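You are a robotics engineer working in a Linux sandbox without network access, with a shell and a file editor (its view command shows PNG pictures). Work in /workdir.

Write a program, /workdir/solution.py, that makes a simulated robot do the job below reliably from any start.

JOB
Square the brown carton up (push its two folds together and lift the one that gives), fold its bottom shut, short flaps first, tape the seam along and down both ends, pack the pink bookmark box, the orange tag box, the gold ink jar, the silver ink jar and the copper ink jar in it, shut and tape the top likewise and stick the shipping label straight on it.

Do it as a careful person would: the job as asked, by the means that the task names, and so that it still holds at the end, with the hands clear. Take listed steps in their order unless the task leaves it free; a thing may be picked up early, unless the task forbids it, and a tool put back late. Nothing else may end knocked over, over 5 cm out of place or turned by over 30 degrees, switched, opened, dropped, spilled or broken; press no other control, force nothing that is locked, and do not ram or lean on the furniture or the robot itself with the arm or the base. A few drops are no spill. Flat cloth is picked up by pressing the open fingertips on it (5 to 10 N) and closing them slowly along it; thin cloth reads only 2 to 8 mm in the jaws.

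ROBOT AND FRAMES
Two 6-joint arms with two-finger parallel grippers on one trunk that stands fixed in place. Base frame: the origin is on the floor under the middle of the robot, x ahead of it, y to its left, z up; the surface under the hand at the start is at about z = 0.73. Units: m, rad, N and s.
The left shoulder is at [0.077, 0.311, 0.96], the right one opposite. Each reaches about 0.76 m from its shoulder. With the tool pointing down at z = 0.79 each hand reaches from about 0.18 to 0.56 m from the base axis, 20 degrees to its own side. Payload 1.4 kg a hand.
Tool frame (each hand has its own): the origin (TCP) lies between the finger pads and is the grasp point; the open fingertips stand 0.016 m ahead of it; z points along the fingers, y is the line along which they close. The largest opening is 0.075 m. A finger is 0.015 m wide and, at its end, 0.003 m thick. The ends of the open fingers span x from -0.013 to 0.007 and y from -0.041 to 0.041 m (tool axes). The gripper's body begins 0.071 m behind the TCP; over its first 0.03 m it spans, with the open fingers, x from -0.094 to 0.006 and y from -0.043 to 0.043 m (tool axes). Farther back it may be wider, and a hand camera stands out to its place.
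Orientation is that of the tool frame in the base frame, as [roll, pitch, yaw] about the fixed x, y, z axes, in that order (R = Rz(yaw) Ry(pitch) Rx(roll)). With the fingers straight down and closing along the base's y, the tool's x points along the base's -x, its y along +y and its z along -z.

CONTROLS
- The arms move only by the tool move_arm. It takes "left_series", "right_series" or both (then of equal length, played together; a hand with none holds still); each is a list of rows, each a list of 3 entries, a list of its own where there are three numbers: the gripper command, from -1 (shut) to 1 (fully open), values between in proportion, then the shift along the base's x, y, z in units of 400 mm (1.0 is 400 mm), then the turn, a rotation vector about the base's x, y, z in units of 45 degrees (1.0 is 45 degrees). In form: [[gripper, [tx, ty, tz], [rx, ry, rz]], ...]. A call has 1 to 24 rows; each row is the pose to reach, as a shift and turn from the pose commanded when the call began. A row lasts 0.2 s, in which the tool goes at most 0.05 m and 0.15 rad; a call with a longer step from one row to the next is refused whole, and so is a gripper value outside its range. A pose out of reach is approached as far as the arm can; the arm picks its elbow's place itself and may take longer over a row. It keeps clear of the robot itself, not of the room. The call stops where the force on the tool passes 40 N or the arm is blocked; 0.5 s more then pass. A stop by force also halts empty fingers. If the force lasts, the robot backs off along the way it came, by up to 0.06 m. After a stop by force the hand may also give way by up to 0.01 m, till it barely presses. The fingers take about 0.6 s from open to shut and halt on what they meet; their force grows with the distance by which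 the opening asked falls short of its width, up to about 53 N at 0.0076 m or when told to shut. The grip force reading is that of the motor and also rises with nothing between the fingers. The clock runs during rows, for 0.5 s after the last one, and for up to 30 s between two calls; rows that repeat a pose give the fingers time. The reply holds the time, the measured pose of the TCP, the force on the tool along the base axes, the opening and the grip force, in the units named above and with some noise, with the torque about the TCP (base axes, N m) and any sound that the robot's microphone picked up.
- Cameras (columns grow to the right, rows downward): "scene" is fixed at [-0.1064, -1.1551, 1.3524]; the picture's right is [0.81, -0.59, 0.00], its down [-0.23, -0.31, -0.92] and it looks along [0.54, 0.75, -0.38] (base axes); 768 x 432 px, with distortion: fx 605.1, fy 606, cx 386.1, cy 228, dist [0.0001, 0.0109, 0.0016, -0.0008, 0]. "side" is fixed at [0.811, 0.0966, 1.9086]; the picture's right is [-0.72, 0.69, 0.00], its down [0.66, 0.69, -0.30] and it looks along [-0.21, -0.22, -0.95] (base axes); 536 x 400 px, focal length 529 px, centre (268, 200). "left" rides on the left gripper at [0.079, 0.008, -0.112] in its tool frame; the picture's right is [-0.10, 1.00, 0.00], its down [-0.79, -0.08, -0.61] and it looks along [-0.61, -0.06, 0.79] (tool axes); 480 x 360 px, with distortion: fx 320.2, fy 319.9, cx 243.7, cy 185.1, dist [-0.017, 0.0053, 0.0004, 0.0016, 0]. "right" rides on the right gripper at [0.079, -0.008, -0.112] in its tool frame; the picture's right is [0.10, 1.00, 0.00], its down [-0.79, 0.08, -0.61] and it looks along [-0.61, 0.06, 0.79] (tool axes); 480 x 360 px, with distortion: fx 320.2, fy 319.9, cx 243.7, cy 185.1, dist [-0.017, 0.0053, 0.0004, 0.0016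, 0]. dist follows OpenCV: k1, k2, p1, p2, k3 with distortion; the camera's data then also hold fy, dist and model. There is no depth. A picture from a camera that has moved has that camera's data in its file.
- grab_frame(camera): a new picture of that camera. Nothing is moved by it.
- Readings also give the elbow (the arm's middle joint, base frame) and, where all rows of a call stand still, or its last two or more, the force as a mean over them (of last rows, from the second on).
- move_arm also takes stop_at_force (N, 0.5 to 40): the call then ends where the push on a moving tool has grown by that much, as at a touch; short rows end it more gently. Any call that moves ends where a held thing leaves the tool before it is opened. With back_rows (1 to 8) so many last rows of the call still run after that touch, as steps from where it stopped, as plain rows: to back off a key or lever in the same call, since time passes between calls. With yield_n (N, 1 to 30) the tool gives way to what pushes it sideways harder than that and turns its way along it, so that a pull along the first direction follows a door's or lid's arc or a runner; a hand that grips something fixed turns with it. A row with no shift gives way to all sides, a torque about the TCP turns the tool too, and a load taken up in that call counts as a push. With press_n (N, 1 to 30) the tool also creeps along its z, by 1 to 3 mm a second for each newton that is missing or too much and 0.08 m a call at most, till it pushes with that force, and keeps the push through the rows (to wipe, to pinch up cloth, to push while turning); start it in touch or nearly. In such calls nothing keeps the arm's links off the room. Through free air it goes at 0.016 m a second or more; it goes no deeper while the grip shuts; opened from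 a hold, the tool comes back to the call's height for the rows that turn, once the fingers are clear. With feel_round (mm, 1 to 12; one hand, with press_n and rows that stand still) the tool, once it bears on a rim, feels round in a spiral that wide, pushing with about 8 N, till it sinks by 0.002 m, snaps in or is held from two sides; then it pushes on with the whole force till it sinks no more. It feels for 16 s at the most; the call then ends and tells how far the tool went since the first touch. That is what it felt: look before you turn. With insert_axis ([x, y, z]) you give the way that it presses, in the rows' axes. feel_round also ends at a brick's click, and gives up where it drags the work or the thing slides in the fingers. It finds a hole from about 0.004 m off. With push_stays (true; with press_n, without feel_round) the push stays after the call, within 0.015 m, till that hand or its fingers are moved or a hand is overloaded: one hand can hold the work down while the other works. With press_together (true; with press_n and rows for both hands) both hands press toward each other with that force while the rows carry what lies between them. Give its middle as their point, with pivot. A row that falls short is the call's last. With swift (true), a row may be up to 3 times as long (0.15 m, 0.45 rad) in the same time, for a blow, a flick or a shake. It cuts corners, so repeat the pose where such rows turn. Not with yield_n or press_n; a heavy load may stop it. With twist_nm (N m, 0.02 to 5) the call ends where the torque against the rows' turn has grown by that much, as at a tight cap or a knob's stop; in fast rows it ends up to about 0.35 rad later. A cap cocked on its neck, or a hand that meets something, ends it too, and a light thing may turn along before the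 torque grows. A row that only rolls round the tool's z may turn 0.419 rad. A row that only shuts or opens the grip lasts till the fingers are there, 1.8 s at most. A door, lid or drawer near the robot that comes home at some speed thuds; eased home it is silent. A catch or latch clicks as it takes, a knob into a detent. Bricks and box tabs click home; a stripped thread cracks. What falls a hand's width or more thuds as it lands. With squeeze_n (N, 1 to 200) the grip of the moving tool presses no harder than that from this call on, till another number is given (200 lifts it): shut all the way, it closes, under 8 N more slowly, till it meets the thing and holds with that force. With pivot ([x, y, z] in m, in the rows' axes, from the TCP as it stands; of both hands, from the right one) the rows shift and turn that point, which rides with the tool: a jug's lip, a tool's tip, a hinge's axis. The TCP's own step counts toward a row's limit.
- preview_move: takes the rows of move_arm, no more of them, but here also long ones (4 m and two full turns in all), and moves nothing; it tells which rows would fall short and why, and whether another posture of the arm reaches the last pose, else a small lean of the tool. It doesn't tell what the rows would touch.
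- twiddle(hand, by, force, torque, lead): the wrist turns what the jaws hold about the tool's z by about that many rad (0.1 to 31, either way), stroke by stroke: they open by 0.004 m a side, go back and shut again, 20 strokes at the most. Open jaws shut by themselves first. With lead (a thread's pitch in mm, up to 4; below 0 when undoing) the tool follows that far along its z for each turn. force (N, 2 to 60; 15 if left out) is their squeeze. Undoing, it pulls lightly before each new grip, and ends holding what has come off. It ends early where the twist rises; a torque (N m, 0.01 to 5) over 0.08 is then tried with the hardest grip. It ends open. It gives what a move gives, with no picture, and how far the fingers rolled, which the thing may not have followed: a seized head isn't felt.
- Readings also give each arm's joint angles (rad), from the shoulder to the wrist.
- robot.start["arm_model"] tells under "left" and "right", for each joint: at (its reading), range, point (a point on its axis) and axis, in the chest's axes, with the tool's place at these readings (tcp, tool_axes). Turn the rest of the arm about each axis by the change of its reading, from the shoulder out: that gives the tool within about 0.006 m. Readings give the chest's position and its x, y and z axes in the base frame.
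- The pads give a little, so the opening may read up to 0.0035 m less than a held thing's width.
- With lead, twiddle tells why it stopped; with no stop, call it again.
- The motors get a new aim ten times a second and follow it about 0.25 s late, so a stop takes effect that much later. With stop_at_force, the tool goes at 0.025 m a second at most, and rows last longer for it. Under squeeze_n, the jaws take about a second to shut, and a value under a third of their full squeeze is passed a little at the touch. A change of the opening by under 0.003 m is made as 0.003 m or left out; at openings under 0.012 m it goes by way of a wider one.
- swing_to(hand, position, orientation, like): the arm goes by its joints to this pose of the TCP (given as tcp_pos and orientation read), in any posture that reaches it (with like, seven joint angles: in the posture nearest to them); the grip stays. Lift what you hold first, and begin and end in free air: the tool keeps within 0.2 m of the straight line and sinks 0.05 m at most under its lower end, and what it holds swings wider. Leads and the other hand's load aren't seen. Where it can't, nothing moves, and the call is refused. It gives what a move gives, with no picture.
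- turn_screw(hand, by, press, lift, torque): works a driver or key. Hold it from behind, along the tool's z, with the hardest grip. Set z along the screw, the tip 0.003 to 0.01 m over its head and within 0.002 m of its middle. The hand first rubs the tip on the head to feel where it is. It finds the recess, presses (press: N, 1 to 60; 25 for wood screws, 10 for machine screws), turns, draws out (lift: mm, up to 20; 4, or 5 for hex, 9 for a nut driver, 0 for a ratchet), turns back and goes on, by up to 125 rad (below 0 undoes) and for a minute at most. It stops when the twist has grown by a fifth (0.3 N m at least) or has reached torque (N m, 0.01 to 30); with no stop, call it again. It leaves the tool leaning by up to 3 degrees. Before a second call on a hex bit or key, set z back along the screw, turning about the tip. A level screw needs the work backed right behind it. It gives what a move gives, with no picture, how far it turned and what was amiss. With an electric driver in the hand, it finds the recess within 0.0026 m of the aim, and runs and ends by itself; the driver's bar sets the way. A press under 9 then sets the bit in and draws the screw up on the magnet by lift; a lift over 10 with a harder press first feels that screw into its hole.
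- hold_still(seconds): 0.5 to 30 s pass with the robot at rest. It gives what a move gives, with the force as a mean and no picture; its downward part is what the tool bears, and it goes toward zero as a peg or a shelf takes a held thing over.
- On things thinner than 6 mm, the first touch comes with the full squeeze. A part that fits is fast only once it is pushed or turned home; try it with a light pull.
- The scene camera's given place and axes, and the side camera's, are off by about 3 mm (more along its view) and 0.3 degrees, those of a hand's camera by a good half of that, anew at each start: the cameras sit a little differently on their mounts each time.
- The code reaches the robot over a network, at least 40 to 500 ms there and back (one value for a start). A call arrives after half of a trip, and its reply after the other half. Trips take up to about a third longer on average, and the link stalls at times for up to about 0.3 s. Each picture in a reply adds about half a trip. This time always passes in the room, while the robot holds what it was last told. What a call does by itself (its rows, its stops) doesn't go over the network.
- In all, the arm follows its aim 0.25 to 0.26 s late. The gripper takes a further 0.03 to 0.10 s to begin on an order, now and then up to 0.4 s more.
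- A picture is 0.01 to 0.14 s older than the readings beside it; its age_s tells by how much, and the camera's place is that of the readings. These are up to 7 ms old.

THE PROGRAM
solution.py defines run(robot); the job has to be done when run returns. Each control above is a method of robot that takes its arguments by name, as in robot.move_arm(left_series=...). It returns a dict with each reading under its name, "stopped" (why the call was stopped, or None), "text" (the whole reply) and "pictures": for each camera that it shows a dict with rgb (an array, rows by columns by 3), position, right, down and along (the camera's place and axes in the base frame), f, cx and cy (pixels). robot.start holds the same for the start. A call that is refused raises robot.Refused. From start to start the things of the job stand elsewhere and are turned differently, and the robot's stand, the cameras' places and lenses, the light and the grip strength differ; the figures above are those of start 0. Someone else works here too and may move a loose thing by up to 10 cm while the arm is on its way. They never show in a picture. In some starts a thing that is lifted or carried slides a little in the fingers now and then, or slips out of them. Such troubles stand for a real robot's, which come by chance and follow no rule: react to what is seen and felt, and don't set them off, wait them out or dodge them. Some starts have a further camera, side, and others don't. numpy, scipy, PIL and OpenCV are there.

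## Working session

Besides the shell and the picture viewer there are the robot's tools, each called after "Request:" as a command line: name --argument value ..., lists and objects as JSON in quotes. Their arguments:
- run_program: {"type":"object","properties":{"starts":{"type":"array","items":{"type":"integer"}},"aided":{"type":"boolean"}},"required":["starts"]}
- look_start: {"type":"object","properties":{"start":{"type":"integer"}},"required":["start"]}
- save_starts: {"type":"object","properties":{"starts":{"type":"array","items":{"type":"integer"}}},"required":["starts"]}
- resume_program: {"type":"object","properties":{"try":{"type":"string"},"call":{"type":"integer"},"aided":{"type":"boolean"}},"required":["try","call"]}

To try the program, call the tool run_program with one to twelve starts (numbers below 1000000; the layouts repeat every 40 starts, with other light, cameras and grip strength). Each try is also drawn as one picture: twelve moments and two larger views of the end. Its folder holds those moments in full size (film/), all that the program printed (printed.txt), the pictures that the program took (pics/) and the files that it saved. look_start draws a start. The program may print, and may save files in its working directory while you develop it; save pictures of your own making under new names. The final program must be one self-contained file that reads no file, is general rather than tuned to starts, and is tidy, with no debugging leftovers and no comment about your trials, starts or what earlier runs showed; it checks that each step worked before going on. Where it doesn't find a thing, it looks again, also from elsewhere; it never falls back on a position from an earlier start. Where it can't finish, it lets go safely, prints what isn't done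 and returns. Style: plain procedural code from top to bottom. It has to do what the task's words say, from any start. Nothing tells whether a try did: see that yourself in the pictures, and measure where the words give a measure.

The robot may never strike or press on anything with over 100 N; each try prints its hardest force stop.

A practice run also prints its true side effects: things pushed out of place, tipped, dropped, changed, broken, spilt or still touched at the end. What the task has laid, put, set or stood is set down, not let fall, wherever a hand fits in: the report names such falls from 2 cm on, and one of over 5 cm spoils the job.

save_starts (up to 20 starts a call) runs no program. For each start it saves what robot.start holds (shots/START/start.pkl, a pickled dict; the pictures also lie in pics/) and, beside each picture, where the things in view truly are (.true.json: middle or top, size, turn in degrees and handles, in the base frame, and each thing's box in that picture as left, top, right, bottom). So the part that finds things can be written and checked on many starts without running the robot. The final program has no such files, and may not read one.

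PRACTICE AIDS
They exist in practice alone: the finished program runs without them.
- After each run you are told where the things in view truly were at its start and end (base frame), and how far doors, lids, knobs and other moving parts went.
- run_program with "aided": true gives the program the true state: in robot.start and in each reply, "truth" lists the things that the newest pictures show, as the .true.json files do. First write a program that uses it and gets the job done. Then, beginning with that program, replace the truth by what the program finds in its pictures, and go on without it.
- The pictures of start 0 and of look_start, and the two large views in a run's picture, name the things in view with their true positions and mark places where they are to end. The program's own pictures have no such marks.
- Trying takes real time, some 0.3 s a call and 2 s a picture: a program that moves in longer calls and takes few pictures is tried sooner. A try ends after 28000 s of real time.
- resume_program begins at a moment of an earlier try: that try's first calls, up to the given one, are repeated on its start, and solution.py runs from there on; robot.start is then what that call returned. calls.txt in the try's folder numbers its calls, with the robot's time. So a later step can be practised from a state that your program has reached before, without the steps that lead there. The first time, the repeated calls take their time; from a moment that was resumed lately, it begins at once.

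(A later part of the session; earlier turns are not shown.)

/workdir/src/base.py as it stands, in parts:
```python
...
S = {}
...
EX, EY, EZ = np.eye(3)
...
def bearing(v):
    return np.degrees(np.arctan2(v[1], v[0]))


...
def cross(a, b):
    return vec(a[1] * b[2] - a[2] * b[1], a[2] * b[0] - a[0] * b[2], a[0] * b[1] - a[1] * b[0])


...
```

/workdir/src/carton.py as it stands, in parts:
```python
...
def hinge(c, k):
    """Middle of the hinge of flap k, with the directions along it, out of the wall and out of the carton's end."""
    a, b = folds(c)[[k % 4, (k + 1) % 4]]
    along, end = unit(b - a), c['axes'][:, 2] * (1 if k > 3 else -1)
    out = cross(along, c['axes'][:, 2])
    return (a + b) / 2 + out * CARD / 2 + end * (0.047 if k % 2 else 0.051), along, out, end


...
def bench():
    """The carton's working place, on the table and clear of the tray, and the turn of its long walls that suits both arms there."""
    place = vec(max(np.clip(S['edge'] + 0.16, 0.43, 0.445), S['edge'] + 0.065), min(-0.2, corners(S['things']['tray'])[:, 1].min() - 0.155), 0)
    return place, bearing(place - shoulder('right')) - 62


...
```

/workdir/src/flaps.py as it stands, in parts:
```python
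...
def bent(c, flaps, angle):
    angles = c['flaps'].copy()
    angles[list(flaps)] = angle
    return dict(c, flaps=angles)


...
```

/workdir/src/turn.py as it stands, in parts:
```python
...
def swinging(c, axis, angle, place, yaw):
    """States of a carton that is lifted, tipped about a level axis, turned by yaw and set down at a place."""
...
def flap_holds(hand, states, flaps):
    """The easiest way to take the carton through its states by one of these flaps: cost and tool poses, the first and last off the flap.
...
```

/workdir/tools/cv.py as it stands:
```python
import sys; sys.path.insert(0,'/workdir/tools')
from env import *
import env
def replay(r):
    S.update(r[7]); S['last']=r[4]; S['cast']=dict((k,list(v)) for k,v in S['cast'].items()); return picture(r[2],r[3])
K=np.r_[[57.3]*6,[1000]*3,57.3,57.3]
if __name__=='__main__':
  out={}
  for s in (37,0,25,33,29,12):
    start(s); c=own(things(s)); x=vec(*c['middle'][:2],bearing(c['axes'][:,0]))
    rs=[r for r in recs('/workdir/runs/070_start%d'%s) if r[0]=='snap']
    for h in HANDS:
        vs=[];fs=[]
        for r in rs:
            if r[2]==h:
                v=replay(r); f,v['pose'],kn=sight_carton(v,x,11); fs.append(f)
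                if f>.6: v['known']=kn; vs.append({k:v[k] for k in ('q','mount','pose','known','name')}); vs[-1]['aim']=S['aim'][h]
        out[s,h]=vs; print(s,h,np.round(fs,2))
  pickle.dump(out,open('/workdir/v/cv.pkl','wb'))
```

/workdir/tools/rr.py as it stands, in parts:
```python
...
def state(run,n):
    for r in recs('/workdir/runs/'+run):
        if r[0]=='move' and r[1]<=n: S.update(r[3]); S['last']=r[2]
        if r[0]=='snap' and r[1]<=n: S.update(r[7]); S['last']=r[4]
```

```bash
cd /workdir && grep -n -E "STEP|TROUBLE|MARK|see #|round cost|clasp" runs/123_start353/log.txt | cut -c1-220 | head -120
```

```text
1:STEP finding the things None 0.0
97:MARK finding the things 54
98:STEP squaring the carton up 54 133.0
103:  see #57 0 ['sc', 'le'] found 0.92 [ 364. -116.  736.] yaw 80 open 2 [0. 0. 0. 0. 0. 0. 0. 0.] ERR [ 0.  3. -0.] rot [-0.  0.  0.] open 0 flaps [ 0.  0.  0. -0.  0.  0.  0. -0.]
114:  see #62 0 ['sc'] found 0.92 [ 364. -118.  736.] yaw 80 open 2 [0. 0. 0. 0. 0. 0. 0. 0.] ERR [ 0. -0. -0.] rot [-0.  0.  0.] open 0 flaps [ 0.  0.  0. -0.  0.  0.  0. -0.]
145:  see #76 0 ['sc', 'le'] found 0.97 [ 361. -160.  736.] yaw 84 open 2 [0. 0. 0. 0. 0. 0. 0. 0.] ERR [-0.  3. -0.] rot [-0.  0.  0.] open 0 flaps [ 0.  0.  0. -0.  0.  0.  0. -0.]
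155:  see #81 0 ['sc', 'le'] found 0.95 [ 359. -162.  736.] yaw 84 open 2 [0. 0. 0. 0. 0. 0. 0. 0.] ERR [-3.  1. -0.] rot [-0.  0.  0.] open 0 flaps [ 0.  0.  0. -0.  0.  0.  0. -0.]
196:TROUBLE 103 the fold does not give
206:STEP squaring the carton up 110 229.4
211:  see #113 0 ['sc', 'le'] found 0.96 [ 363. -141.  736.] yaw 81 open 2 [0. 0. 0. 0. 0. 0. 0. 0.] ERR [-0.  3.  0.] rot [-0.  0.  0.] open 0 flaps [ 0.  0.  0. -0.  0.  0.  0. -0.]
221:  see #118 0 ['sc', 'le'] found 0.94 [ 362. -142.  736.] yaw 81 open 2 [0. 0. 0. 0. 0. 0. 0. 0.] ERR [-2.  2. -0.] rot [-0.  0.  0.] open 0 flaps [ 0.  0.  0. -0.  0.  0.  0. -0.]
266:  see #142 0 ['sc'] found 0.84 [382. -76. 807.] yaw 81 open 78 [ 0.  1. -2.  0.  0.  0. -1.  0.] ERR [ 2. -7. -2.] rot [-1.  0.  0.] open -2 flaps [ 0.  0.  0. -0.  0.  0.  0. -0.]
300:  see #160 0 ['sc', 'le'] found 0.76 [ 434. -237.  809.] yaw 118 open 81 [-1.  1. -0.  0.  1. -2. -1.  0.] ERR [1. 5. 1.] rot [0. 0. 0.] open -1 flaps [ 0.  0.  0. -0.  0.  0.  0. -0.]
303:MARK squaring the carton up 162
304:STEP standing it on its top 162 314.3
308:  see #165 0 ['sc', 'le'] found 0.73 [ 433. -236.  810.] yaw 118 open 82 [-1.  1. -0. -0.  1. -1. -0. -0.] ERR [0. 5. 2.] rot [0. 0. 0.] open -1 flaps [ 0.  0.  0. -0.  0.  0.  0. -0.]
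311:round cost 3.7 [4]
325:  see #178 0 ['sc', 'le'] found 0.79 [ 425. -186.  857.] yaw 10 open 77 [-0.  5.  0.  0.  3.  0. -0.  1.] ERR [-1.  8.  1.] rot [-0. -0. -0.] open 1 flaps [ 0.  0. -0.  1.  0.  0.  0. -0.]
328:round cost 0.2 [0]
342:  see #191 0 ['sc', 'le'] found 0.77 [ 423. -200.  857.] yaw -45 open 73 [ 0.  4.  1.  0.  1.  0. -0.  1.] ERR [1. 4. 1.] rot [ 0.  0. -0.] open -2 flaps [ 0.  1. -0.  1.  0.  0.  0. -0.]
345:MARK standing it on its top 193
346:STEP shutting and taping the bottom 193 395.3
367:  see #210 0 ['sc', 'le'] found 0.77 [ 423. -200.  857.] yaw -45 open 73 [ 0.  4.  1. -0.  1.  0. -1.  0.] ERR [1. 4. 1.] rot [-0. -0. -0.] open -2 flaps [ 0.  1. -0.  1.  0.  0.  0. -0.]
389:  see #229 0 ['sc'] found 0.72 [ 436. -187.  857.] yaw -40 open 87 [ 0.  4.  2. 61.  3. -1. -0.  1.] ERR [0. 6. 1.] rot [-0. -0.  1.] open -1 flaps [ 0.  1.  1. 71.  0.  0.  0. -0.]
406:  see #243 0 ['sc', 'le'] found 0.73 [ 430. -179.  857.] yaw -42 open 87 [-0.  4.  3. 88.  2. -2.  0.  0.] ERR [2. 4. 1.] rot [ 0. -0.  0.] open -1 flaps [  0.   1.   1. 104.   0.   0.  -0.  -0.]
411:round cost 0.0 [0]
424:  see #256 0 ['sc', 'le'] found 0.73 [ 426. -199.  857.] yaw -48 open 87 [-0.  4.  5. 88.  2. -2. -1. -0.] ERR [1. 3. 1.] rot [ 0.  0. -0.] open -1 flaps [ 0.  1.  1. 96.  0.  0. -0. -0.]
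446:  see #272 0 ['sc', 'le', 'ri'] found 0.69 [ 441. -183.  857.] yaw -42 open 87 [-2.  5.  2. 88.  1.  0.  1. -2.] ERR [ 2. -0.  1.] rot [0. 0. 0.] open -1 flaps [ 0.  1. -0. 93.  0.  0. -0. -0.]
449:MARK creased 274
465:  see #288 0 ['sc'] found 0.70 [ 429. -174.  857.] yaw -39 open 90 [-0. 98.  3. 88.  2. -1.  2. -0.] ERR [-0.  4.  1.] rot [ 0. -0.  2.] open 3 flaps [ 0. 99. -0. 92.  0.  0.  1. -0.]
489:TROUBLE 309 the flap does not fold
502:STEP shutting and taping the bottom 318 627.0
513:  see #326 0 ['sc', 'le', 'ri'] found 0.64 [ 434. -182.  857.] yaw -34 open 89 [ 26. 116.  -1.  74.   2.  -7.   4.   3.] ERR [2. 1. 1.] rot [-0.  0. -0.] open 1 flaps [26. 88. -1. 92.  0.  0.  1. -0.]
519:  see #330 0 ['sc', 'le'] found 0.76 [ 431. -176.  857.] yaw -33 open 89 [ 26. 116.   2.  75.   2.  -7.   3.   2.] ERR [-1.  7.  1.] rot [-0.  0. -0.] open 1 flaps [26. 88. -1. 92.  0.  0.  1. -0.]
522:round cost 0.2 [0]
535:  see #342 0 ['sc', 'le'] found 0.70 [ 432. -196.  857.] yaw -46 open 89 [ 27. 116.   5.  76.   3.  -9.   1.   2.] ERR [-0.  8.  1.] rot [ 0. -0.  0.] open 1 flaps [26. 88.  1. 92.  0.  0.  1. -0.]
549:TROUBLE 348 the fingers missed the flap
568:STEP shutting and taping the bottom 359 729.0
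579:  see #367 0 ['sc', 'le', 'ri'] found 0.73 [ 438. -206.  857.] yaw -47 open 89 [ 25. 108.   2.  96.   2. -11.   1.   1.] ERR [2. 3. 1.] rot [-0.  0.  0.] open 1 flaps [26. 88.  1. 92.  0.  0.  1. -0.]
585:  see #371 0 ['sc', 'le'] found 0.68 [ 437. -203.  857.] yaw -47 open 88 [ 24. 108.   4.  96.   2. -12.   0.   1.] ERR [1. 5. 1.] rot [-0.  0.  0.] open 1 flaps [26. 88.  1. 92.  0.  0.  1. -0.]
606:  see #386 0 ['sc', 'le', 'ri'] found 0.68 [ 423. -204.  857.] yaw -61 open 89 [ 14. 108.   3.  96.   2. -12.  -1.  -1.] ERR [4. 3. 1.] rot [0. 0. 0.] open -3 flaps [13. 68.  1. 92.  0.  0.  1. -0.]
609:MARK creased 388
616:  see #393 0 ['sc'] found 0.57 [ 418. -200.  857.] yaw -61 open 89 [ 14. 108.   3.  96.   1. -12.   1.   0.] ERR [-1.  7.  1.] rot [ 0. -0.  0.] open -3 flaps [14. 93.  1. 92.  0.  0.  0. -0.]
617:  see #394 1 ['sc', 'si'] found 0.72 [ 420. -205.  857.] yaw -61 open 89 [ 13. 108.   3.  96.   2. -12.   0.  -0.] ERR [1. 3. 1.] rot [ 0. -0. -0.] open -3 flaps [14. 93.  1. 92.  0.  0.  0. -0.]
641:  see #417 0 ['sc', 'ri'] found 0.71 [ 421. -209.  857.] yaw -61 open 90 [ 86.  90.  -1.  90.   0. -12.   3.  -3.] ERR [ 3. -2.  1.] rot [-0. -0.  0.] open -2 flaps [82. 89.  1. 92.  0.  0.  0. -0.]
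650:  see #424 0 ['sc'] found 0.70 [ 420. -205.  857.] yaw -61 open 90 [ 90.  90.   3.  90.   0. -12.   3.  -3.] ERR [2. 3. 1.] rot [ 0. -0.  0.] open -2 flaps [90. 90.  1. 92.  0.  0.  0. -0.]
651:MARK first 425
674:  see #447 0 ['sc', 'le'] found 0.58 [ 420. -205.  857.] yaw -61 open 90 [ 90.  90.  43.  90.  -0. -12.   3.  -3.] ERR [1. 2. 1.] rot [ 0. -0.  1.] open -2 flaps [90. 90. 44. 92.  0.  0.  0. -0.]
675:  see #448 1 ['sc', 'le', 'si'] found 0.72 [ 420. -207.  857.] yaw -61 open 90 [ 90.  90.  43.  90.   0. -12.   4.  -0.] ERR [1. 1. 1.] rot [-0.  0.  0.] open -2 flaps [90. 90. 44. 92.  0.  0.  0. -0.]
695:  see #460 0 ['sc'] found 0.58 [ 421. -205.  857.] yaw -61 open 90 [ 76.  88.  88.  90.   1. -12.   4.  -2.] ERR [1. 2. 1.] rot [-0.  0.  0.] open -2 flaps [90. 90. 88. 92.  0.  0.  0. -0.]
696:  see #461 1 ['sc', 'si'] found 0.78 [ 420. -204.  857.] yaw -61 open 90 [ 80.  84.  80.  90.   1. -12.   5.   1.] ERR [-0.  3.  1.] rot [-0. -0.  0.] open -2 flaps [90. 90. 88. 92.  0.  0.  0. -0.]
697:MARK shut 462
765:MARK steady 501
808:TROUBLE 516 the tape gun did not come round the carton's edge
825:STEP shutting and taping the bottom 527 1028.6
834:  see #533 0 ['sc', 'le', 'ri'] found 0.70 [ 435. -191.  857.] yaw -58 open 91 [ 92.  92.  92. 104.   2. -12.   2.  -1.] ERR [3. 1. 1.] rot [-0. -0.  0.] open -1 flaps [90. 90. 90. 92.  0.  0.  0. -0.]
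840:  see #537 0 ['sc', 'le'] found 0.71 [ 434. -188.  857.] yaw -58 open 91 [ 92.  92.  92. 104.   2. -12.   3.  -0.] ERR [2. 4. 1.] rot [-0. -0. -0.] open -1 flaps [90. 90. 90. 92.  0.  0.  0. -0.]
845:round cost inf [0]
851:  see #543 0 ['sc', 'le'] found 0.57 [ 433. -192.  857.] yaw -57 open 91 [ 92.  92.  92. 104.   1. -12.   4.  -0.] ERR [0. 0. 1.] rot [-0.  0.  1.] open -1 flaps [90. 90. 90. 92.  0.  0.  0. -0.]
852:  see #544 1 ['sc', 'le', 'si'] found 0.70 [ 433. -190.  857.] yaw -58 open 91 [ 92.  92.  92. 104.   1. -12.   5.   0.] ERR [0. 2. 1.] rot [-0.  0.  0.] open -1 flaps [90. 90. 90. 92.  0.  0.  0. -0.]
879:  see #557 0 ['sc', 'le'] found 0.64 [ 428. -195.  857.] yaw -49 open 91 [ 92.  92.  92. 104.   2. -13.   1.   0.] ERR [1. 6. 1.] rot [-0. -0.  0.] open -1 flaps [90. 90. 90. 92.  0.  0.  0. -0.]
898:  see #569 0 ['sc', 'ri'] found 0.68 [ 437. -213.  857.] yaw -49 open 91 [104.  88. 100.  90.   0. -14.   1.  -2.] ERR [ 2. -1.  1.] rot [-0. -0.  0.] open -1 flaps [90. 90. 90. 92.  0.  0.  0. -0.]
899:MARK shut 570
963:MARK steady 607
1019:  see #636 0 ['sc', 'le'] found 0.69 [ 442. -207.  857.] yaw -46 open 91 [ 90.  90.  90.  90.   2. -14.   0.  -1.] ERR [2. 3. 1.] rot [-0. -0.  0.] open -1 flaps [90. 90. 90. 92.  0.  0.  0. -0.]
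1037:MARK shutting and taping the bottom 646
1038:STEP turning the carton over 646 1255.6
1042:  see #649 0 ['sc', 'le'] found 0.65 [ 441. -205.  857.] yaw -46 open 91 [ 90.  90.  90.  90.   2. -14.   0.  -0.] ERR [1. 5. 1.] rot [ 0. -0.  0.] open -1 flaps [90. 90. 90. 92.  0.  0.  0. -0.]
1045:clasp left cost 4.1
1046:clasp right cost 9.0
1053:  see #655 0 ['sc', 'le'] found 0.77 [ 442. -209.  857.] yaw -46 open 91 [ 90.  90.  90.  90.   1. -14.   1.  -2.] ERR [2. 1. 1.] rot [-0.  0.  0.] open -1 flaps [90. 90. 90. 92.  0.  0.  0. -0.]
1077:  see #668 0 ['sc', 'le'] found 0.80 [ 417. -233.  808.] yaw -50 open 91 [ 90.  90.  90.  90.   3. -14.   2.   2.] ERR [ 1.  4. -0.] rot [ 0. -0.  1.] open -1 flaps [90. 90. 90. 92.  1.  0.  0. -0.]
1080:round cost 0.0 [8]
1093:  see #680 0 ['sc', 'le'] found 0.72 [ 399. -237.  808.] yaw -39 open 91 [ 90.  90.  90.  90.   2. -14.   2.   2.] ERR [ 1.  3. -0.] rot [-0.  0.  0.] open -1 flaps [90. 90. 90. 92.  1.  1.  0. -0.]
1096:round cost 0.0 [8]
1109:  see #692 0 ['sc', 'le'] found 0.63 [ 400. -236.  808.] yaw -39 open 92 [ 90.  90.  90.  90.   3. -14.   1.   1.] ERR [ 0.  6. -0.] rot [0. 0. 1.] open -0 flaps [90. 90. 90. 92.  1.  1.  0. -0.]
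1112:round cost 0.0 [8]
1125:  see #704 0 ['sc', 'le'] found 0.58 [ 401. -237.  808.] yaw -41 open 92 [ 90.  90.  90.  90.   1. -14.   0.   2.] ERR [ 3.  7. -0.] rot [-0.  0. -1.] open -0 flaps [90. 90. 90. 92.  1.  1.  0. -0.]
1126:  see #705 1 ['sc', 'le', 'si'] found 0.81 [ 399. -241.  808.] yaw -40 open 92 [ 90.  90.  90.  90.   3. -14.   1.   0.] ERR [ 1.  3. -0.] rot [-0.  0.  0.] open 0 flaps [90. 90. 90. 92.  1.  1.  0. -0.]
1129:round cost 0.0 [8]
1142:  see #717 0 ['sc', 'le'] found 0.65 [ 401. -235.  808.] yaw -39 open 92 [ 90.  90.  90.  90.   3. -14.   1.   0.] ERR [ 0.  5. -0.] rot [0. 0. 1.] open 0 flaps [90. 90. 90. 92.  1.  1.  0. -0.]
1145:round cost 0.0 [8]
1158:  see #729 0 ['sc', 'le'] found 0.73 [ 402. -237.  808.] yaw -39 open 92 [ 90.  90.  90.  90.   3. -14.   0.   1.] ERR [ 1.  5. -0.] rot [-0.  0.  0.] open 0 flaps [90. 90. 90. 92.  1.  1.  0. -0.]
1161:round cost 0.0 [8]
1171:TROUBLE 738 the carton does not come to stand where it should
1181:STEP turning the carton over 745 1475.2
1185:  see #748 0 ['sc', 'le'] found 0.71 [ 398. -238.  808.] yaw -38 open 93 [ 90.  90.  90.  90.   3. -14.   0.   0.] ERR [ 1.  5. -0.] rot [ 0. -0.  0.] open 1 flaps [90. 90. 90. 90.  1.  1.  0. -0.]
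1188:round cost 0.0 [8]
1201:  see #760 0 ['sc', 'le'] found 0.74 [ 400. -238.  808.] yaw -38 open 93 [ 90.  90.  90.  90.   3. -14.   1.   0.] ERR [ 1.  4. -0.] rot [ 0. -0.  0.] open 1 flaps [90. 90. 90. 90.  1.  1.  0. -0.]
1204:round cost 0.0 [8]
1216:  see #771 0 ['sc', 'le'] found 0.74 [ 405. -234.  808.] yaw -39 open 93 [ 90.  90.  90.  90.   4. -14.   0.   0.] ERR [ 1.  4. -0.] rot [ 0. -0.  0.] open 1 flaps [90. 90. 90. 90.  1.  0.  0. -0.]
1219:round cost 0.0 [8]
1232:  see #783 0 ['sc', 'le'] found 0.57 [ 399. -237.  808.] yaw -38 open 93 [ 90.  90.  90.  90.   4. -14.   1.   0.] ERR [ 1.  5. -0.] rot [0. 0. 1.] open 1 flaps [90. 90. 90. 90.  1.  1.  0. -0.]
1233:  see #784 1 ['sc', 'le', 'si'] found 0.80 [ 398. -240.  808.] yaw -39 open 93 [ 90.  90.  90.  90.   3. -14.   0.   0.] ERR [ 1.  3. -0.] rot [0. 0. 0.] open 1 flaps [90. 90. 90. 90.  1.  1.  0. -0.]
1236:round cost 0.0 [8]
1249:  see #796 0 ['sc', 'le'] found 0.73 [ 403. -235.  808.] yaw -38 open 93 [ 90.  90.  90.  90.   3. -14.   1.   0.] ERR [ 1.  4. -0.] rot [0. 0. 0.] open 1 flaps [90. 90. 90. 90.  1.  1.  0. -0.]
1252:round cost 0.0 [8]
1265:  see #808 0 ['sc', 'le'] found 0.76 [ 403. -238.  808.] yaw -39 open 93 [ 90.  90.  90.  90.   3. -14.   1.   0.] ERR [ 1.  2. -0.] rot [-0.  0.  0.] open 1 flaps [90. 90. 90. 90.  1.  0.  0. -0.]
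1268:round cost 0.0 [8]
1281:  see #820 0 ['sc', 'le'] found 0.78 [ 407. -235.  808.] yaw -39 open 93 [ 90.  90.  90.  90.   3. -14.   1.   0.] ERR [ 2.  3. -0.] rot [0. 0. 0.] open 1 flaps [90. 90. 90. 90.  1.  0.  0. -0.]
1284:round cost 0.0 [8]
1294:TROUBLE 829 the carton does not come to stand where it should
1304:STEP turning the carton over 836 1683.0
1308:  see #839 0 ['sc', 'le'] found 0.61 [ 399. -239.  808.] yaw -38 open 93 [ 90.  90.  90.  90.   3. -14.   0.   0.] ERR [ 1.  5. -0.] rot [0. 0. 1.] open 1 flaps [90. 90. 89. 90.  1.  1.  0. -0.]
1309:  see #840 1 ['sc', 'le', 'si'] found 0.79 [ 398. -241.  808.] yaw -38 open 93 [ 90.  90.  90.  90.   3. -14.   0.   0.] ERR [ 1.  3. -0.] rot [0. 0. 0.] open 1 flaps [90. 90. 89. 90.  1.  1.  0. -0.]
1312:round cost 0.0 [8]
1325:  see #852 0 ['sc', 'le'] found 0.68 [ 404. -234.  808.] yaw -38 open 93 [ 90.  90.  90.  90.   4. -15.   1.   0.] ERR [ 1.  5. -0.] rot [-0.  0.  0.] open 1 flaps [90. 90. 89. 90.  1.  1.  0. -0.]
1328:round cost 0.0 [8]
1341:  see #864 0 ['sc', 'le'] found 0.65 [ 399. -236.  808.] yaw -38 open 93 [ 90.  90.  90.  90.   4. -15.   1.   0.] ERR [ 1.  4. -0.] rot [0. 0. 0.] open 1 flaps [90. 90. 89. 90.  1.  1.  0. -0.]
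1344:round cost 0.0 [8]
1356:  see #875 0 ['sc', 'le'] found 0.74 [ 404. -236.  808.] yaw -39 open 93 [ 90.  90.  90.  90.   4. -15.   0.   0.] ERR [ 1.  3. -0.] rot [-0.  0.  0.] open 1 flaps [90. 90. 89. 90.  1.  1.  0. -0.]
1359:round cost 0.0 [8]
1372:  see #887 0 ['sc', 'le'] found 0.70 [ 405. -233.  808.] yaw -39 open 93 [ 90.  90.  90.  90.   4. -15.   1.   0.] ERR [ 1.  4. -0.] rot [0. 0. 0.] open 1 flaps [90. 90. 89. 90.  1. -0.  0. -0.]
1375:round cost 0.0 [8]
1388:  see #899 0 ['sc', 'le'] found 0.59 [ 400. -236.  808.] yaw -38 open 93 [ 90.  90.  90.  90.   4. -15.   1.   0.] ERR [ 1.  5. -0.] rot [-0.  0.  1.] open 1 flaps [90. 90. 89. 90.  1.  1.  0. -0.]
1389:  see #900 1 ['sc', 'le', 'si'] found 0.79 [ 400. -238.  808.] yaw -38 open 93 [ 90.  90.  90.  90.   4. -15.   0.  -0.] ERR [ 1.  3. -0.] rot [-0.  0.  0.] open 1 flaps [90. 90. 89. 90.  1.  1.  0. -0.]
1392:round cost 0.0 [8]
1405:  see #912 0 ['sc', 'le'] found 0.76 [ 403. -234.  808.] yaw -39 open 93 [ 90.  90.  90.  90.   3. -15.   1.   0.] ERR [ 1.  3. -0.] rot [-0.  0.  0.] open 1 flaps [90. 90. 89. 90.  1. -0.  0. -0.]
1408:round cost 0.0 [8]
1418:TROUBLE 921 the carton does not come to stand where it should
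```

```bash
cd /workdir && cat tools/rr.py && cat > /tmp/t1.py <<'E'
exec(open('tools/rr.py').read())
for n in (668,680):
    state('123_start353', n+1)
    c=S['carton']; place,yaw=bench()
    print(c['middle'],c['flaps'],place,yaw,S['edge'], np.degrees(S['fault']['right'][:6]).round(1))
    out=hinge(c,4)[3]; print(bearing(out))
    for cc in (c, bent(c,[5],0)):
        print([round(float(flap_holds('right',swinging(cc,cross(out,EZ),90,place,spin),range(4,8))[0]),1) for spin in range(-173,-60,10)])
E
python3 /tmp/t1.py
grep -h "see #" runs/123_start*/log.txt runs/119_start*/log.txt | python3 -c "
import sys,re,numpy as np
A=[]
for l in sys.stdin:
    m=re.findall(r'\[([^\]]*)\]',l)
    if 'ERR' not in l: continue
    t=np.array(m[-1].split(),float); e=np.array(m[2].split(),float); z=float(m[1].split()[2])
    if len(t)==8 and z>850: A.append(np.r_[t[4:],e[4:]])
A=np.array(A); print(len(A)); print(np.percentile(A,[0,1,50,99,100],axis=0))
"
```

```text
import sys
sys.path.insert(0,'tools')
from env import *
def state(run,n):
    for r in recs('/workdir/runs/'+run):
        if r[0]=='move' and r[1]<=n: S.update(r[3]); S['last']=r[2]
        if r[0]=='snap' and r[1]<=n: S.update(r[7]); S['last']=r[4]
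[ 0.417 -0.233  0.808] [ 90.     90.     90.     90.      2.615 -13.979   1.796   1.947] [ 0.43 -0.2   0.  ] -46.87599269168943 0.24353190785095888 [-0.  -0.3  0.7  4.1  0.  -0.6]
-139.75578218269058
[inf, inf, inf, inf, inf, inf, inf, inf, inf, inf, inf, inf]
[inf, inf, inf, 16.8, 2.4, 2.4, 2.4, 2.4, 3.0, 3.4, 3.9, 5.7]
[ 0.399 -0.237  0.808] [ 90.     90.     90.     90.      2.129 -13.971   2.238   1.913] [ 0.43 -0.2   0.  ] -46.87599269168943 0.24353190785095888 [-0.  -0.3  0.7  4.1  0.  -0.6]
-128.81399498460854
[inf, inf, inf, inf, inf, inf, inf, inf, inf, inf, inf, inf]
[inf, inf, inf, 20.4, 20.4, 20.4, 20.4, 21.1, 23.4, 30.1, inf, inf]
378
[[ -2.     0.   -11.     0.    -6.   -14.   -12.    -3.  ]
 [  0.     0.    -1.    -0.    -3.23 -13.23  -6.92  -2.23]
 [  0.     0.    -0.    -0.     1.     0.     1.     1.  ]
 [  2.     1.     2.     0.     4.     5.     8.     5.  ]
 [  2.     1.     2.     0.     9.     7.     9.     6.  ]]
```

```bash
cd /workdir && cat tb.sh; for r in 353 359 361 373; do echo == $r; grep -n "TROUBLE" runs/123_start$r/log.txt | head -5; done; sed -n 450,490p runs/123_start353/log.txt | cut -c1-170
```

```text
#!/bin/bash
# tb.sh run k n : n lines before the k-th TROUBLE
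cd /workdir; f=runs/$1/log.txt; l=$(grep -n TROUBLE $f | sed -n "$2p" | cut -d: -f1); sed -n "$((l-$3)),$((l+${4:-0}))p" $f | grep -v "^travel" | sed -E 's/\. /  /g; s/\.\]/]/g; s/ +/ /g; s/\[ /[/g' | cut -c1-${W:-140}
== 353
196:TROUBLE 103 the fold does not give
489:TROUBLE 309 the flap does not fold
549:TROUBLE 348 the fingers missed the flap
808:TROUBLE 516 the tape gun did not come round the carton's edge
1171:TROUBLE 738 the carton does not come to stand where it should
== 359
715:TROUBLE 456 the fingers do not get round the pink bookmark box
744:TROUBLE 473 the pink bookmark box was moved
1092:TROUBLE 746 the flap does not fold
== 361
202:TROUBLE 106 the fold does not give
452:TROUBLE 279 the flap does not fold
503:TROUBLE 312 the left arm finds no free way
1064:TROUBLE 709 the silver ink jar was moved
== 373
904:TROUBLE 633 the flap does not fold
tuck 1 cost 1.4 [1. 0. 0. 0. 0. 1. 1. 1. 1. 1. 1. 1. 1. 0.]
travel right 0.003 [0.067 0.026]
  #275 r [ 491. -275. 1014.] e [-0.  3.  0.] F [-4. -0. -3.] w39.9/0 
  #276 r [ 493. -279. 1013.] e [ 2. -2. -1.] F [5. 1. 2.] w39.9/0 
  #277 r [ 498. -280.  954.] e [-0. -2. -6.] F [ 4. -0.  2.] w39.9/0 
  #278 r [ 498. -280.  954.] e [ 0. -3. -6.] F [4. 1. 2.] w2.7/49 
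  #279 r [ 465. -251.  931.] e [-3.  0. -4.] F [-1.  1.  6.] w2.7/50 
  #280 r [ 463. -255.  928.] e [-0.  0.  2.] F [ 0. -2.  7.] w13.2/2 
  #281 r [ 464. -258.  926.] e [ 3. -4.  6.] F [-1. -1.  5.] w22.5/2 
  #282 r [ 463. -257.  922.] e [ 3. -5.  8.] F [-2. -2.  5.] w36.0/2 
  #283 r [ 462. -256.  912.] e [ 3. -5.  5.] F [-2. -2.  4.] w50.1/1 
  #284 r [ 461. -255.  906.] e [ 3. -5.  1.] F [-3. -2.  4.] w50.1/1 
  #285 r [ 460. -251.  906.] e [1. 0. 1.] F [-0. -1.  2.] w50.1/1 
  #286 r [ 458. -251.  899.] e [-0.  0.  1.] F [-2. -0.  3.] w50.1/1 
  #287 r [ 459. -251.  898.] e [ 0.  0. -1.] F [-3. -2.  3.] w50.1/0 
  see #288 0 ['sc'] found 0.70 [ 429. -174.  857.] yaw -39 open 90 [-0. 98.  3. 88.  2. -1.  2. -0.] ERR [-0.  4.  1.] rot [ 0. -0.  2.] open 3 flaps [ 0. 99. -0. 92.  0.
tuck 0 cost 0.4 [0. 0. 0. 0. 0. 0. 0. 0. 0. 0. 0. 0. 0.]
travel left 0.002 [0.068 0.021]
  #289 l [ 402.  -58. 1012.] e [-4. -2. -2.] F [ 0. -0.  2.] w39.9/0 
  #290 l [ 407.  -57. 1014.] e [ 1. -0.  0.] F [-1.  0.  2.] w39.9/0 
  #291 l [418. -66. 967.] e [ 1. -1. -1.] F [-1. -1.  2.] w39.9/0 
  #292 l [419. -65. 967.] e [ 2. -0. -1.] F [-1.  1.  3.] w2.7/50 
  #293 l [ 387. -101.  946.] e [ 5.  7. 15.] F [-3. 11. 10.] w6.9/51 
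  #294 l [389. -94. 947.] e [ 6.  9. 18.] F [1. 2. 8.] w13.2/5 
  #295 l [388. -95. 944.] e [ 5.  8. 16.] F [-1.  3. 13.] w13.5/7 
  #296 l [388. -96. 943.] e [ 5.  7. 15.] F [-2.  6. 15.] w13.8/8 
  #297 l [388. -97. 941.] e [ 5.  7. 15.] F [-1.  3. 12.] w19.8/6 
  #298 l [386. -98. 940.] e [ 4.  6. 13.] F [-2.  6. 14.] w20.1/7 
  #299 l [386. -99. 939.] e [ 3.  5. 13.] F [-3. 10. 19.] w20.4/9 
  #300 l [388. -98. 939.] e [ 6.  6. 14.] F [-1.  3. 12.] w28.5/5 
  #301 l [387. -99. 937.] e [ 5.  5. 13.] F [-2.  9. 18.] w29.1/8 
  #302 l [387. -99. 936.] e [ 4.  5. 12.] F [-3.  9. 19.] w29.1/8 
  #303 l [390. -97. 936.] e [ 8.  7. 14.] F [-1.  3. 13.] w36.0/4 
  #304 l [393. -95. 943.] e [11.  9. 20.] F [-0.  2.  2.] w35.4/2 stopped in row 2 (left hand): the arm was blocked (hand on something o
  #305 r [ 443. -263.  886.] e [-15. -12. -13.] F [-0. -2.  4.] w49.8/0 
  #306 l [399. -94. 935.] e [17. 12. 22.] F [ 1.  2. 11.] w35.7/4 
  #307 l [397. -95. 934.] e [16. 10. 20.] F [ 0.  7. 14.] w36.0/5 
  #308 l [400. -94. 938.] e [19. 12. 24.] F [1. 1. 2.] w35.4/1 stopped in row 2 (left hand): the arm was blocked (hand on something o
  #309 r [ 443. -262.  885.] e [-16. -11. -13.] F [-0. -0.  3.] w50.1/0 
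TROUBLE 309 the flap does not fold
  #310 r [ 427. -238.  881.] e [-17.  -8. -13.] F [-1. -2.  2.] w65.1/0 
```

```bash
cd /workdir && for a in "359 3" "361 2" "373 1"; do set -- $a; echo == $1; W=175 ./tb.sh 123_start$1 $2 24; done; cat tools/rd.py | head -30; cat tools/tr.py
```

```text
== 359
 #725 r [456 -281 825] e [1 -3 1] F [-2 -1 3] w50.0/1 
 #726 r [456 -281 824] e [1 -2 0] F [-2 -2 4] w50.0/1 
 see #727 0 ['sc'] found 0.92 [443 -208 783] yaw 133 open 90 [90 90 90 90 3 88 1 98] ERR [-3 -2 1] rot [-0 0 0] open 0 flaps [90 90 90 91 1 93 1 96]
tuck 4 cost 0.1 [0 0 0 0 0 0 0 0 0 0 0 0 0]
 #728 l [429 -95 935] e [-6 -3 -4] F [1 0 2] w40.0/0 
 #729 l [438 -87 937] e [3 5 -2] F [-2 2 -1] w40.0/0 
 #730 l [451 -96 893] e [5 5 -0] F [-2 2 2] w40.0/0 
 #731 l [450 -98 894] e [4 3 1] F [-4 3 1] w2.7/36 
 #732 l [413 -131 872] e [2 2 6] F [-4 7 11] w4.3/35 
 #733 l [416 -125 871] e [5 4 10] F [-3 7 11] w13.0/5 
 #734 l [416 -125 870] e [5 4 9] F [1 2 12] w13.2/6 
 #735 l [416 -125 869] e [4 4 9] F [0 4 13] w13.5/6 
 #736 l [417 -125 868] e [7 6 11] F [-0 2 10] w18.2/5 
 #737 l [416 -126 867] e [6 4 11] F [-1 8 14] w18.5/6 
 #738 l [416 -126 867] e [6 4 10] F [-2 9 15] w18.5/7 
 #739 l [417 -125 867] e [9 6 14] F [0 2 11] w27.5/5 
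 #740 l [420 -124 870] e [11 8 18] F [1 1 2] w26.7/2 stopped in row 2 (left hand): the arm was blocked (hand on something o
 #741 r [438 -293 816] e [-17 -14 -8] F [-0 -2 3] w49.8/1 
 #742 l [422 -124 865] e [15 9 17] F [1 1 8] w35.5/3 
 #743 l [425 -122 868] e [17 10 21] F [1 2 2] w35.0/1 stopped in row 2 (left hand): the arm was blocked (hand on something o
 #744 r [438 -293 816] e [-16 -14 -8] F [-2 -1 4] w49.8/0 
 #745 l [434 -120 865] e [27 14 26] F [0 1 2] w35.0/1 stopped in row 4 (left hand): the arm was blocked (hand on something o
 #746 r [438 -292 816] e [-16 -13 -8] F [0 -1 4] w49.8/0 
TROUBLE 746 the flap does not fold
== 361
 #258 r [454 -263 898] e [1 -2 -1] F [-2 -2 3] w50.0/2 
 #259 r [454 -263 898] e [1 -2 -0] F [-2 -0 3] w50.0/1 
 see #260 0 ['sc'] found 0.81 [431 -199 857] yaw -46 open 90 [-1 98 1 88 -0 4 7 -0] ERR [1 -9 1] rot [0 0 -1] open 2 flaps [0 95 0 92 0 0 1 -0]
tuck 0 cost 0.0 [0 0 0 0 0 0 0 0 0 0 0 0 0]
 #261 l [418 -81 1009] e [-6 -3 -3] F [-0 -0 2] w40.0/0 
 #262 l [428 -72 1011] e [4 6 -2] F [-2 1 -1] w40.0/0 
 #263 l [438 -82 968] e [5 7 0] F [0 -0 2] w40.0/0 
 #264 l [438 -83 969] e [5 6 2] F [-1 1 2] w2.7/36 
 #265 l [400 -118 948] e [7 10 17] F [-0 7 11] w6.5/37 
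 #266 l [403 -112 947] e [7 11 19] F [2 2 8] w13.3/6 
 #267 l [402 -112 945] e [7 10 17] F [-3 9 13] w13.7/6 
 #268 l [402 -115 945] e [7 8 17] F [-2 13 15] w13.7/7 
 #269 l [402 -116 944] e [8 8 18] F [-3 5 10] w19.6/6 
 #270 l [404 -115 948] e [9 8 22] F [-0 0 1] w18.9/2 stopped in row 2 (left hand): the arm was blocked (hand on something o
 #271 r [436 -279 890] e [-18 -18 -8] F [-1 -3 4] w50.0/1 
 #272 l [405 -114 946] e [11 10 22] F [-1 2 9] w27.5/4 
 #273 l [404 -115 944] e [10 9 20] F [-3 10 13] w28.1/7 
 #274 l [407 -114 948] e [13 10 24] F [1 1 2] w27.2/2 stopped in row 2 (left hand): the arm was blocked (hand on something o
 #275 r [436 -278 890] e [-18 -17 -9] F [-1 -0 4] w50.0/1 
 #276 l [413 -111 946] e [20 13 24] F [0 1 2] w35.3/1 stopped in row 4 (left hand): the arm was blocked (hand on something o
 #277 r [438 -274 889] e [-16 -14 -9] F [1 -2 3] w49.9/1 
 #278 l [419 -109 943] e [26 16 29] F [-0 2 2] w35.3/1 stopped in row 4 (left hand): the arm was blocked (hand on something o
 #279 r [438 -273 889] e [-15 -12 -10] F [-0 -2 2] w49.9/0 
TROUBLE 279 the flap does not fold
== 373
 #612 r [435 -277 821] e [-1 1 -3] F [-3 0 2] w49.8/0 
 see #613 0 ['sc'] found 0.79 [426 -209 783] yaw 132 open 90 [90 90 90 90 4 88 -0 98] ERR [3 -4 0] rot [-0 0 -0] open -0 flaps [90 90 90 90 1 92 1 97]
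tuck 4 cost 1.4 [0 0 0 0 0 0 1 1 0 0 0 0 0]
 #614 l [415 -92 936] e [-2 2 -3] F [-0 -0 2] w39.9/0 
 #615 l [415 -94 938] e [-2 -0 -1] F [-2 2 0] w39.9/0 
 #616 l [425 -103 892] e [-3 -0 -1] F [-1 -0 2] w39.9/0 
 #617 l [429 -102 896] e [1 0 3] F [-0 -1 3] w2.6/34 
 #618 l [393 -134 873] e [-1 -1 7] F [-3 5 8] w4.6/34 
 #619 l [398 -127 872] e [3 2 11] F [-1 6 11] w12.5/5 
 #620 l [397 -128 870] e [2 2 10] F [1 2 12] w12.5/6 
 #621 l [397 -128 869] e [2 2 9] F [0 3 12] w12.5/6 
 #622 l [403 -123 862] e [10 8 5] F [3 -1 8] w19.1/5 
 #623 l [402 -124 860] e [9 7 3] F [0 7 11] w19.8/6 
 #624 l [401 -125 859] e [8 6 3] F [5 3 11] w19.5/6 
 #625 l [402 -124 860] e [10 8 8] F [5 -0 7] w27.4/5 
 #626 l [400 -125 859] e [8 7 6] F [6 4 12] w27.7/6 
 #627 l [399 -126 858] e [8 6 6] F [6 4 13] w27.7/6 
 #628 l [401 -124 859] e [10 9 11] F [4 3 9] w35.6/4 
 #629 l [407 -120 865] e [16 13 17] F [1 3 3] w35.3/2 stopped in row 2 (left hand): the arm was blocked (hand on something o
 #630 r [419 -286 812] e [-17 -8 -12] F [-1 0 3] w49.8/0 
 #631 l [411 -120 851] e [22 14 12] F [2 3 11] w35.6/4 
 #632 l [417 -116 858] e [28 18 18] F [1 2 2] w35.0/1 stopped in row 2 (left hand): the arm was blocked (hand on something o
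 #633 r [420 -284 812] e [-16 -6 -12] F [-2 -1 1] w49.8/0 
TROUBLE 633 the flap does not fold
"""rd.py RUN first last: both hands' readings, in the carton's axes"""
from cv import *
run,a,b=sys.argv[1],int(sys.argv[2]),int(sys.argv[3])
np.set_printoptions(precision=2,suppress=True,linewidth=200,legacy='1.25')
for r in recs('/workdir/runs/'+run):
    if r[0]=='move' and a<=r[1]<=b:
        S.update(r[3]); S['last']=r[2]; c=S['carton']; al=seam(c,0)[1]; A=np.stack([al,cross(EZ,al),EZ],1); o=c['middle']*vec(1,1,0); t=''
        for h in HANDS:
            p,R=pose(h); g,G=goal(h)
            t+=' | %s%s %s e %s %2.0f° F %s w%.0f z %s'%(h[0],'*' if h in r[4] else ' ',(1000*(tip(h)-o)@A).round(0).astype(int),(1000*(tip(h)-g-G@S['point'][h])@A).round(0).astype(int),np.degrees(np.linalg.norm(rotvec(R@G.T))),(r[2][h+'_wrist_force']@A).round(0).astype(int),1000*width(h),(R[:,2]@A).round(1))
        print(r[1],' '.join(t.split()).replace('[ ','['))
"""tr.py RUN first last: the true carton at each call, in the believed carton's axes"""
from cv import *
run,a,b=sys.argv[1],int(sys.argv[2]),int(sys.argv[3])
np.set_printoptions(precision=2,suppress=True,linewidth=200,legacy='1.25')
for r in recs('/workdir/runs/'+run):
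    if r[0]=='move' and a<=r[1]<=b:
        S.update(r[3]); S['last']=r[2]; c=S['carton']; al=seam(c,0)[1]; A=np.stack([al,cross(EZ,al),EZ],1); t=truth_carton(truth())
        if t is None: print(r[1],None); continue
        print(r[1],' '.join(('mid %s rot %s open %.0f flaps %s'%((1000*(t['middle']-c['middle'])@A).round(0).astype(int),(np.degrees(rotvec(t['axes']@c['axes'].T))@A).round(0).astype(int),t['opened'],t['flaps'].round(0).astype(int))).split()), ' rx',(pose('right')[1][:,0]@A).round(1),'lx',(pose('left')[1][:,0]@A).round(1))
```

```bash
cd /workdir && for r in 113 119 123; do echo $r $(grep -h "TROUBLE.*flap does not fold" runs/${r}_start*/log.txt | wc -l); done; for f in runs/123_start*; do echo == $f; grep -A9 -E "^tuck [0246] " $f/log.txt | awk '/^tuck/{k=$2; n=0} /w[0-9.]+\/(3[0-9]|4[0-9]|5[0-9])/{n++; if(n==2) print k, $0}' | sed -E 's/\. /  /g; s/\.\]/]/g; s/ +/ /g; s/\[ /[/g' | cut -c1-100; done
```

```text
113 3
119 2
123 4
== runs/123_start352
0 #207 l [387 -143 929] e [-1 -0 -2] F [1 -0 6] w2.3/54 
2 #239 l [357 -170 927] e [6 6 -3] F [-0 2 7] w2.7/51 
4 #651 l [407 -141 864] e [0 3 -3] F [-0 3 6] w2.3/53 
6 #683 l [366 -177 862] e [1 2 -4] F [0 1 6] w2.7/45 
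== runs/123_start353
2 #262 l [322 -232 961] e [-2 1 -3] F [-1 4 0] w2.7/50 
0 #293 l [387 -101 946] e [5 7 15] F [-3 11 10] w6.9/51 
0 #377 l [458 -77 955] e [-1 3 -8] F [-2 1 -2] w2.4/50 
0 #399 l [397 -128 927] e [-4 -1 -4] F [0 -1 6] w2.4/50 
2 #430 l [370 -147 929] e [6 2 -2] F [3 -1 6] w2.4/50 
== runs/123_start354
0 #243 l [400 -174 949] e [3 3 18] F [-2 9 16] w3.9/52 
2 #275 l [367 -202 922] e [-0 3 -9] F [0 2 7] w2.6/47 
4 #613 l [415 -183 862] e [-1 2 -4] F [-0 1 6] w2.5/52 
6 #643 l [380 -212 864] e [1 4 -2] F [1 0 7] w2.6/44 
== runs/123_start355
0 #222 l [414 -124 954] e [-1 -1 23] F [-4 7 20] w4.4/53 
2 #254 l [376 -154 928] e [5 5 -3] F [-1 3 8] w2.7/44 
4 #647 l [413 -141 867] e [-0 -1 1] F [-1 4 8] w2.6/53 
6 #678 l [374 -175 865] e [3 3 -1] F [1 -0 6] w2.6/53 
== runs/123_start356
0 #274 l [397 -116 951] e [-1 -2 21] F [-3 6 16] w4.7/38 
2 #298 l [358 -146 927] e [2 5 -3] F [-1 2 8] w2.7/35 
== runs/123_start357
0 #219 l [400 -135 933] e [-3 -4 3] F [0 -0 10] w3.1/38 
2 #247 l [363 -163 927] e [3 6 -3] F [-1 3 7] w2.7/35 
4 #669 l [413 -143 865] e [-4 1 -1] F [-3 7 9] w2.7/36 
6 #698 l [382 -182 865] e [3 4 -1] F [1 -2 7] w2.7/36 
== runs/123_start358
0 #224 l [406 -122 950] e [1 1 20] F [-4 8 17] w4.2/53 
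2 #246 l [368 -156 927] e [2 5 -4] F [-2 2 7] w2.7/44 
4 #829 l [409 -128 864] e [-3 -1 -2] F [-2 2 6] w2.5/53 
6 #857 l [377 -161 866] e [3 3 -0] F [1 -0 7] w2.7/44 
== runs/123_start359
0 #239 l [407 -112 952] e [1 -1 21] F [-3 7 15] w5.0/36 
2 #269 l [373 -142 925] e [0 2 -6] F [0 -1 7] w3.0/33 
4 #732 l [413 -131 872] e [2 2 6] F [-4 7 11] w4.3/35 
4 #771 l [499 -124 891] e [2 3 2] F [1 -0 2] w2.7/34 
4 #792 l [401 -141 869] e [-2 -3 3] F [-4 6 9] w2.7/33 
6 #823 l [365 -179 863] e [1 4 -3] F [-1 1 7] w2.7/33 
== runs/123_start361
0 #265 l [400 -118 948] e [7 10 17] F [-0 7 11] w6.5/37 
0 #317 l [384 359 1018] e [-1 2 -2] F [-2 -1 -1] w0.0/45 
0 #337 l [468 -62 955] e [-1 4 -8] F [-4 1 -1] w2.7/35 
0 #361 l [404 -122 928] e [-5 -3 -3] F [-1 -1 7] w2.5/36 
2 #392 l [380 -147 927] e [5 2 -3] F [1 0 7] w2.9/36 
4 #855 l [416 -142 865] e [-2 -4 -1] F [0 -0 6] w2.7/36 
6 #882 l [381 -170 864] e [3 4 -2] F [2 -0 6] w2.7/36 
== runs/123_start362
0 #223 l [397 -134 929] e [-2 4 -2] F [0 2 6] w2.7/38 
2 #253 l [365 -164 927] e [2 4 -3] F [1 1 7] w2.7/37 
4 #627 l [472 -76 895] e [8 3 6] F [-1 0 3] w2.7/37 
4 #690 l [417 -123 865] e [-2 2 -2] F [-3 3 8] w2.7/34 
6 #722 l [382 -163 867] e [3 3 1] F [1 -1 6] w2.7/36 
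== runs/123_start366
2 #287 l [329 -253 962] e [-4 -0 -1] F [-1 6 -2] w2.6/51 
2 #341 l [356 -252 961] e [-3 1 -2] F [-2 4 -2] w2.7/37 
0 #362 l [407 -98 926] e [-6 -3 -4] F [-0 -3 6] w2.5/49 
2 #391 l [386 -121 926] e [-0 3 -5] F [2 -1 6] w2.7/43 
4 #751 l [395 -119 861] e [-6 0 -5] F [-5 5 7] w2.5/52 
6 #779 l [364 -153 862] e [1 2 -3] F [1 -0 6] w2.6/52 
== runs/123_start373
2 #236 l [339 -167 924] e [-4 -0 -6] F [-1 -1 7] w2.6/34 
4 #618 l [393 -134 873] e [-1 -1 7] F [-3 5 8] w4.6/34 
4 #658 l [497 -141 889] e [1 2 -0] F [1 -2 1] w2.6/33 
4 #679 l [387 -141 866] e [-4 -2 -0] F [-4 7 8] w2.6/34 
6 #711 l [362 -195 862] e [-2 3 -4] F [-1 2 7] w2.6/37 
```

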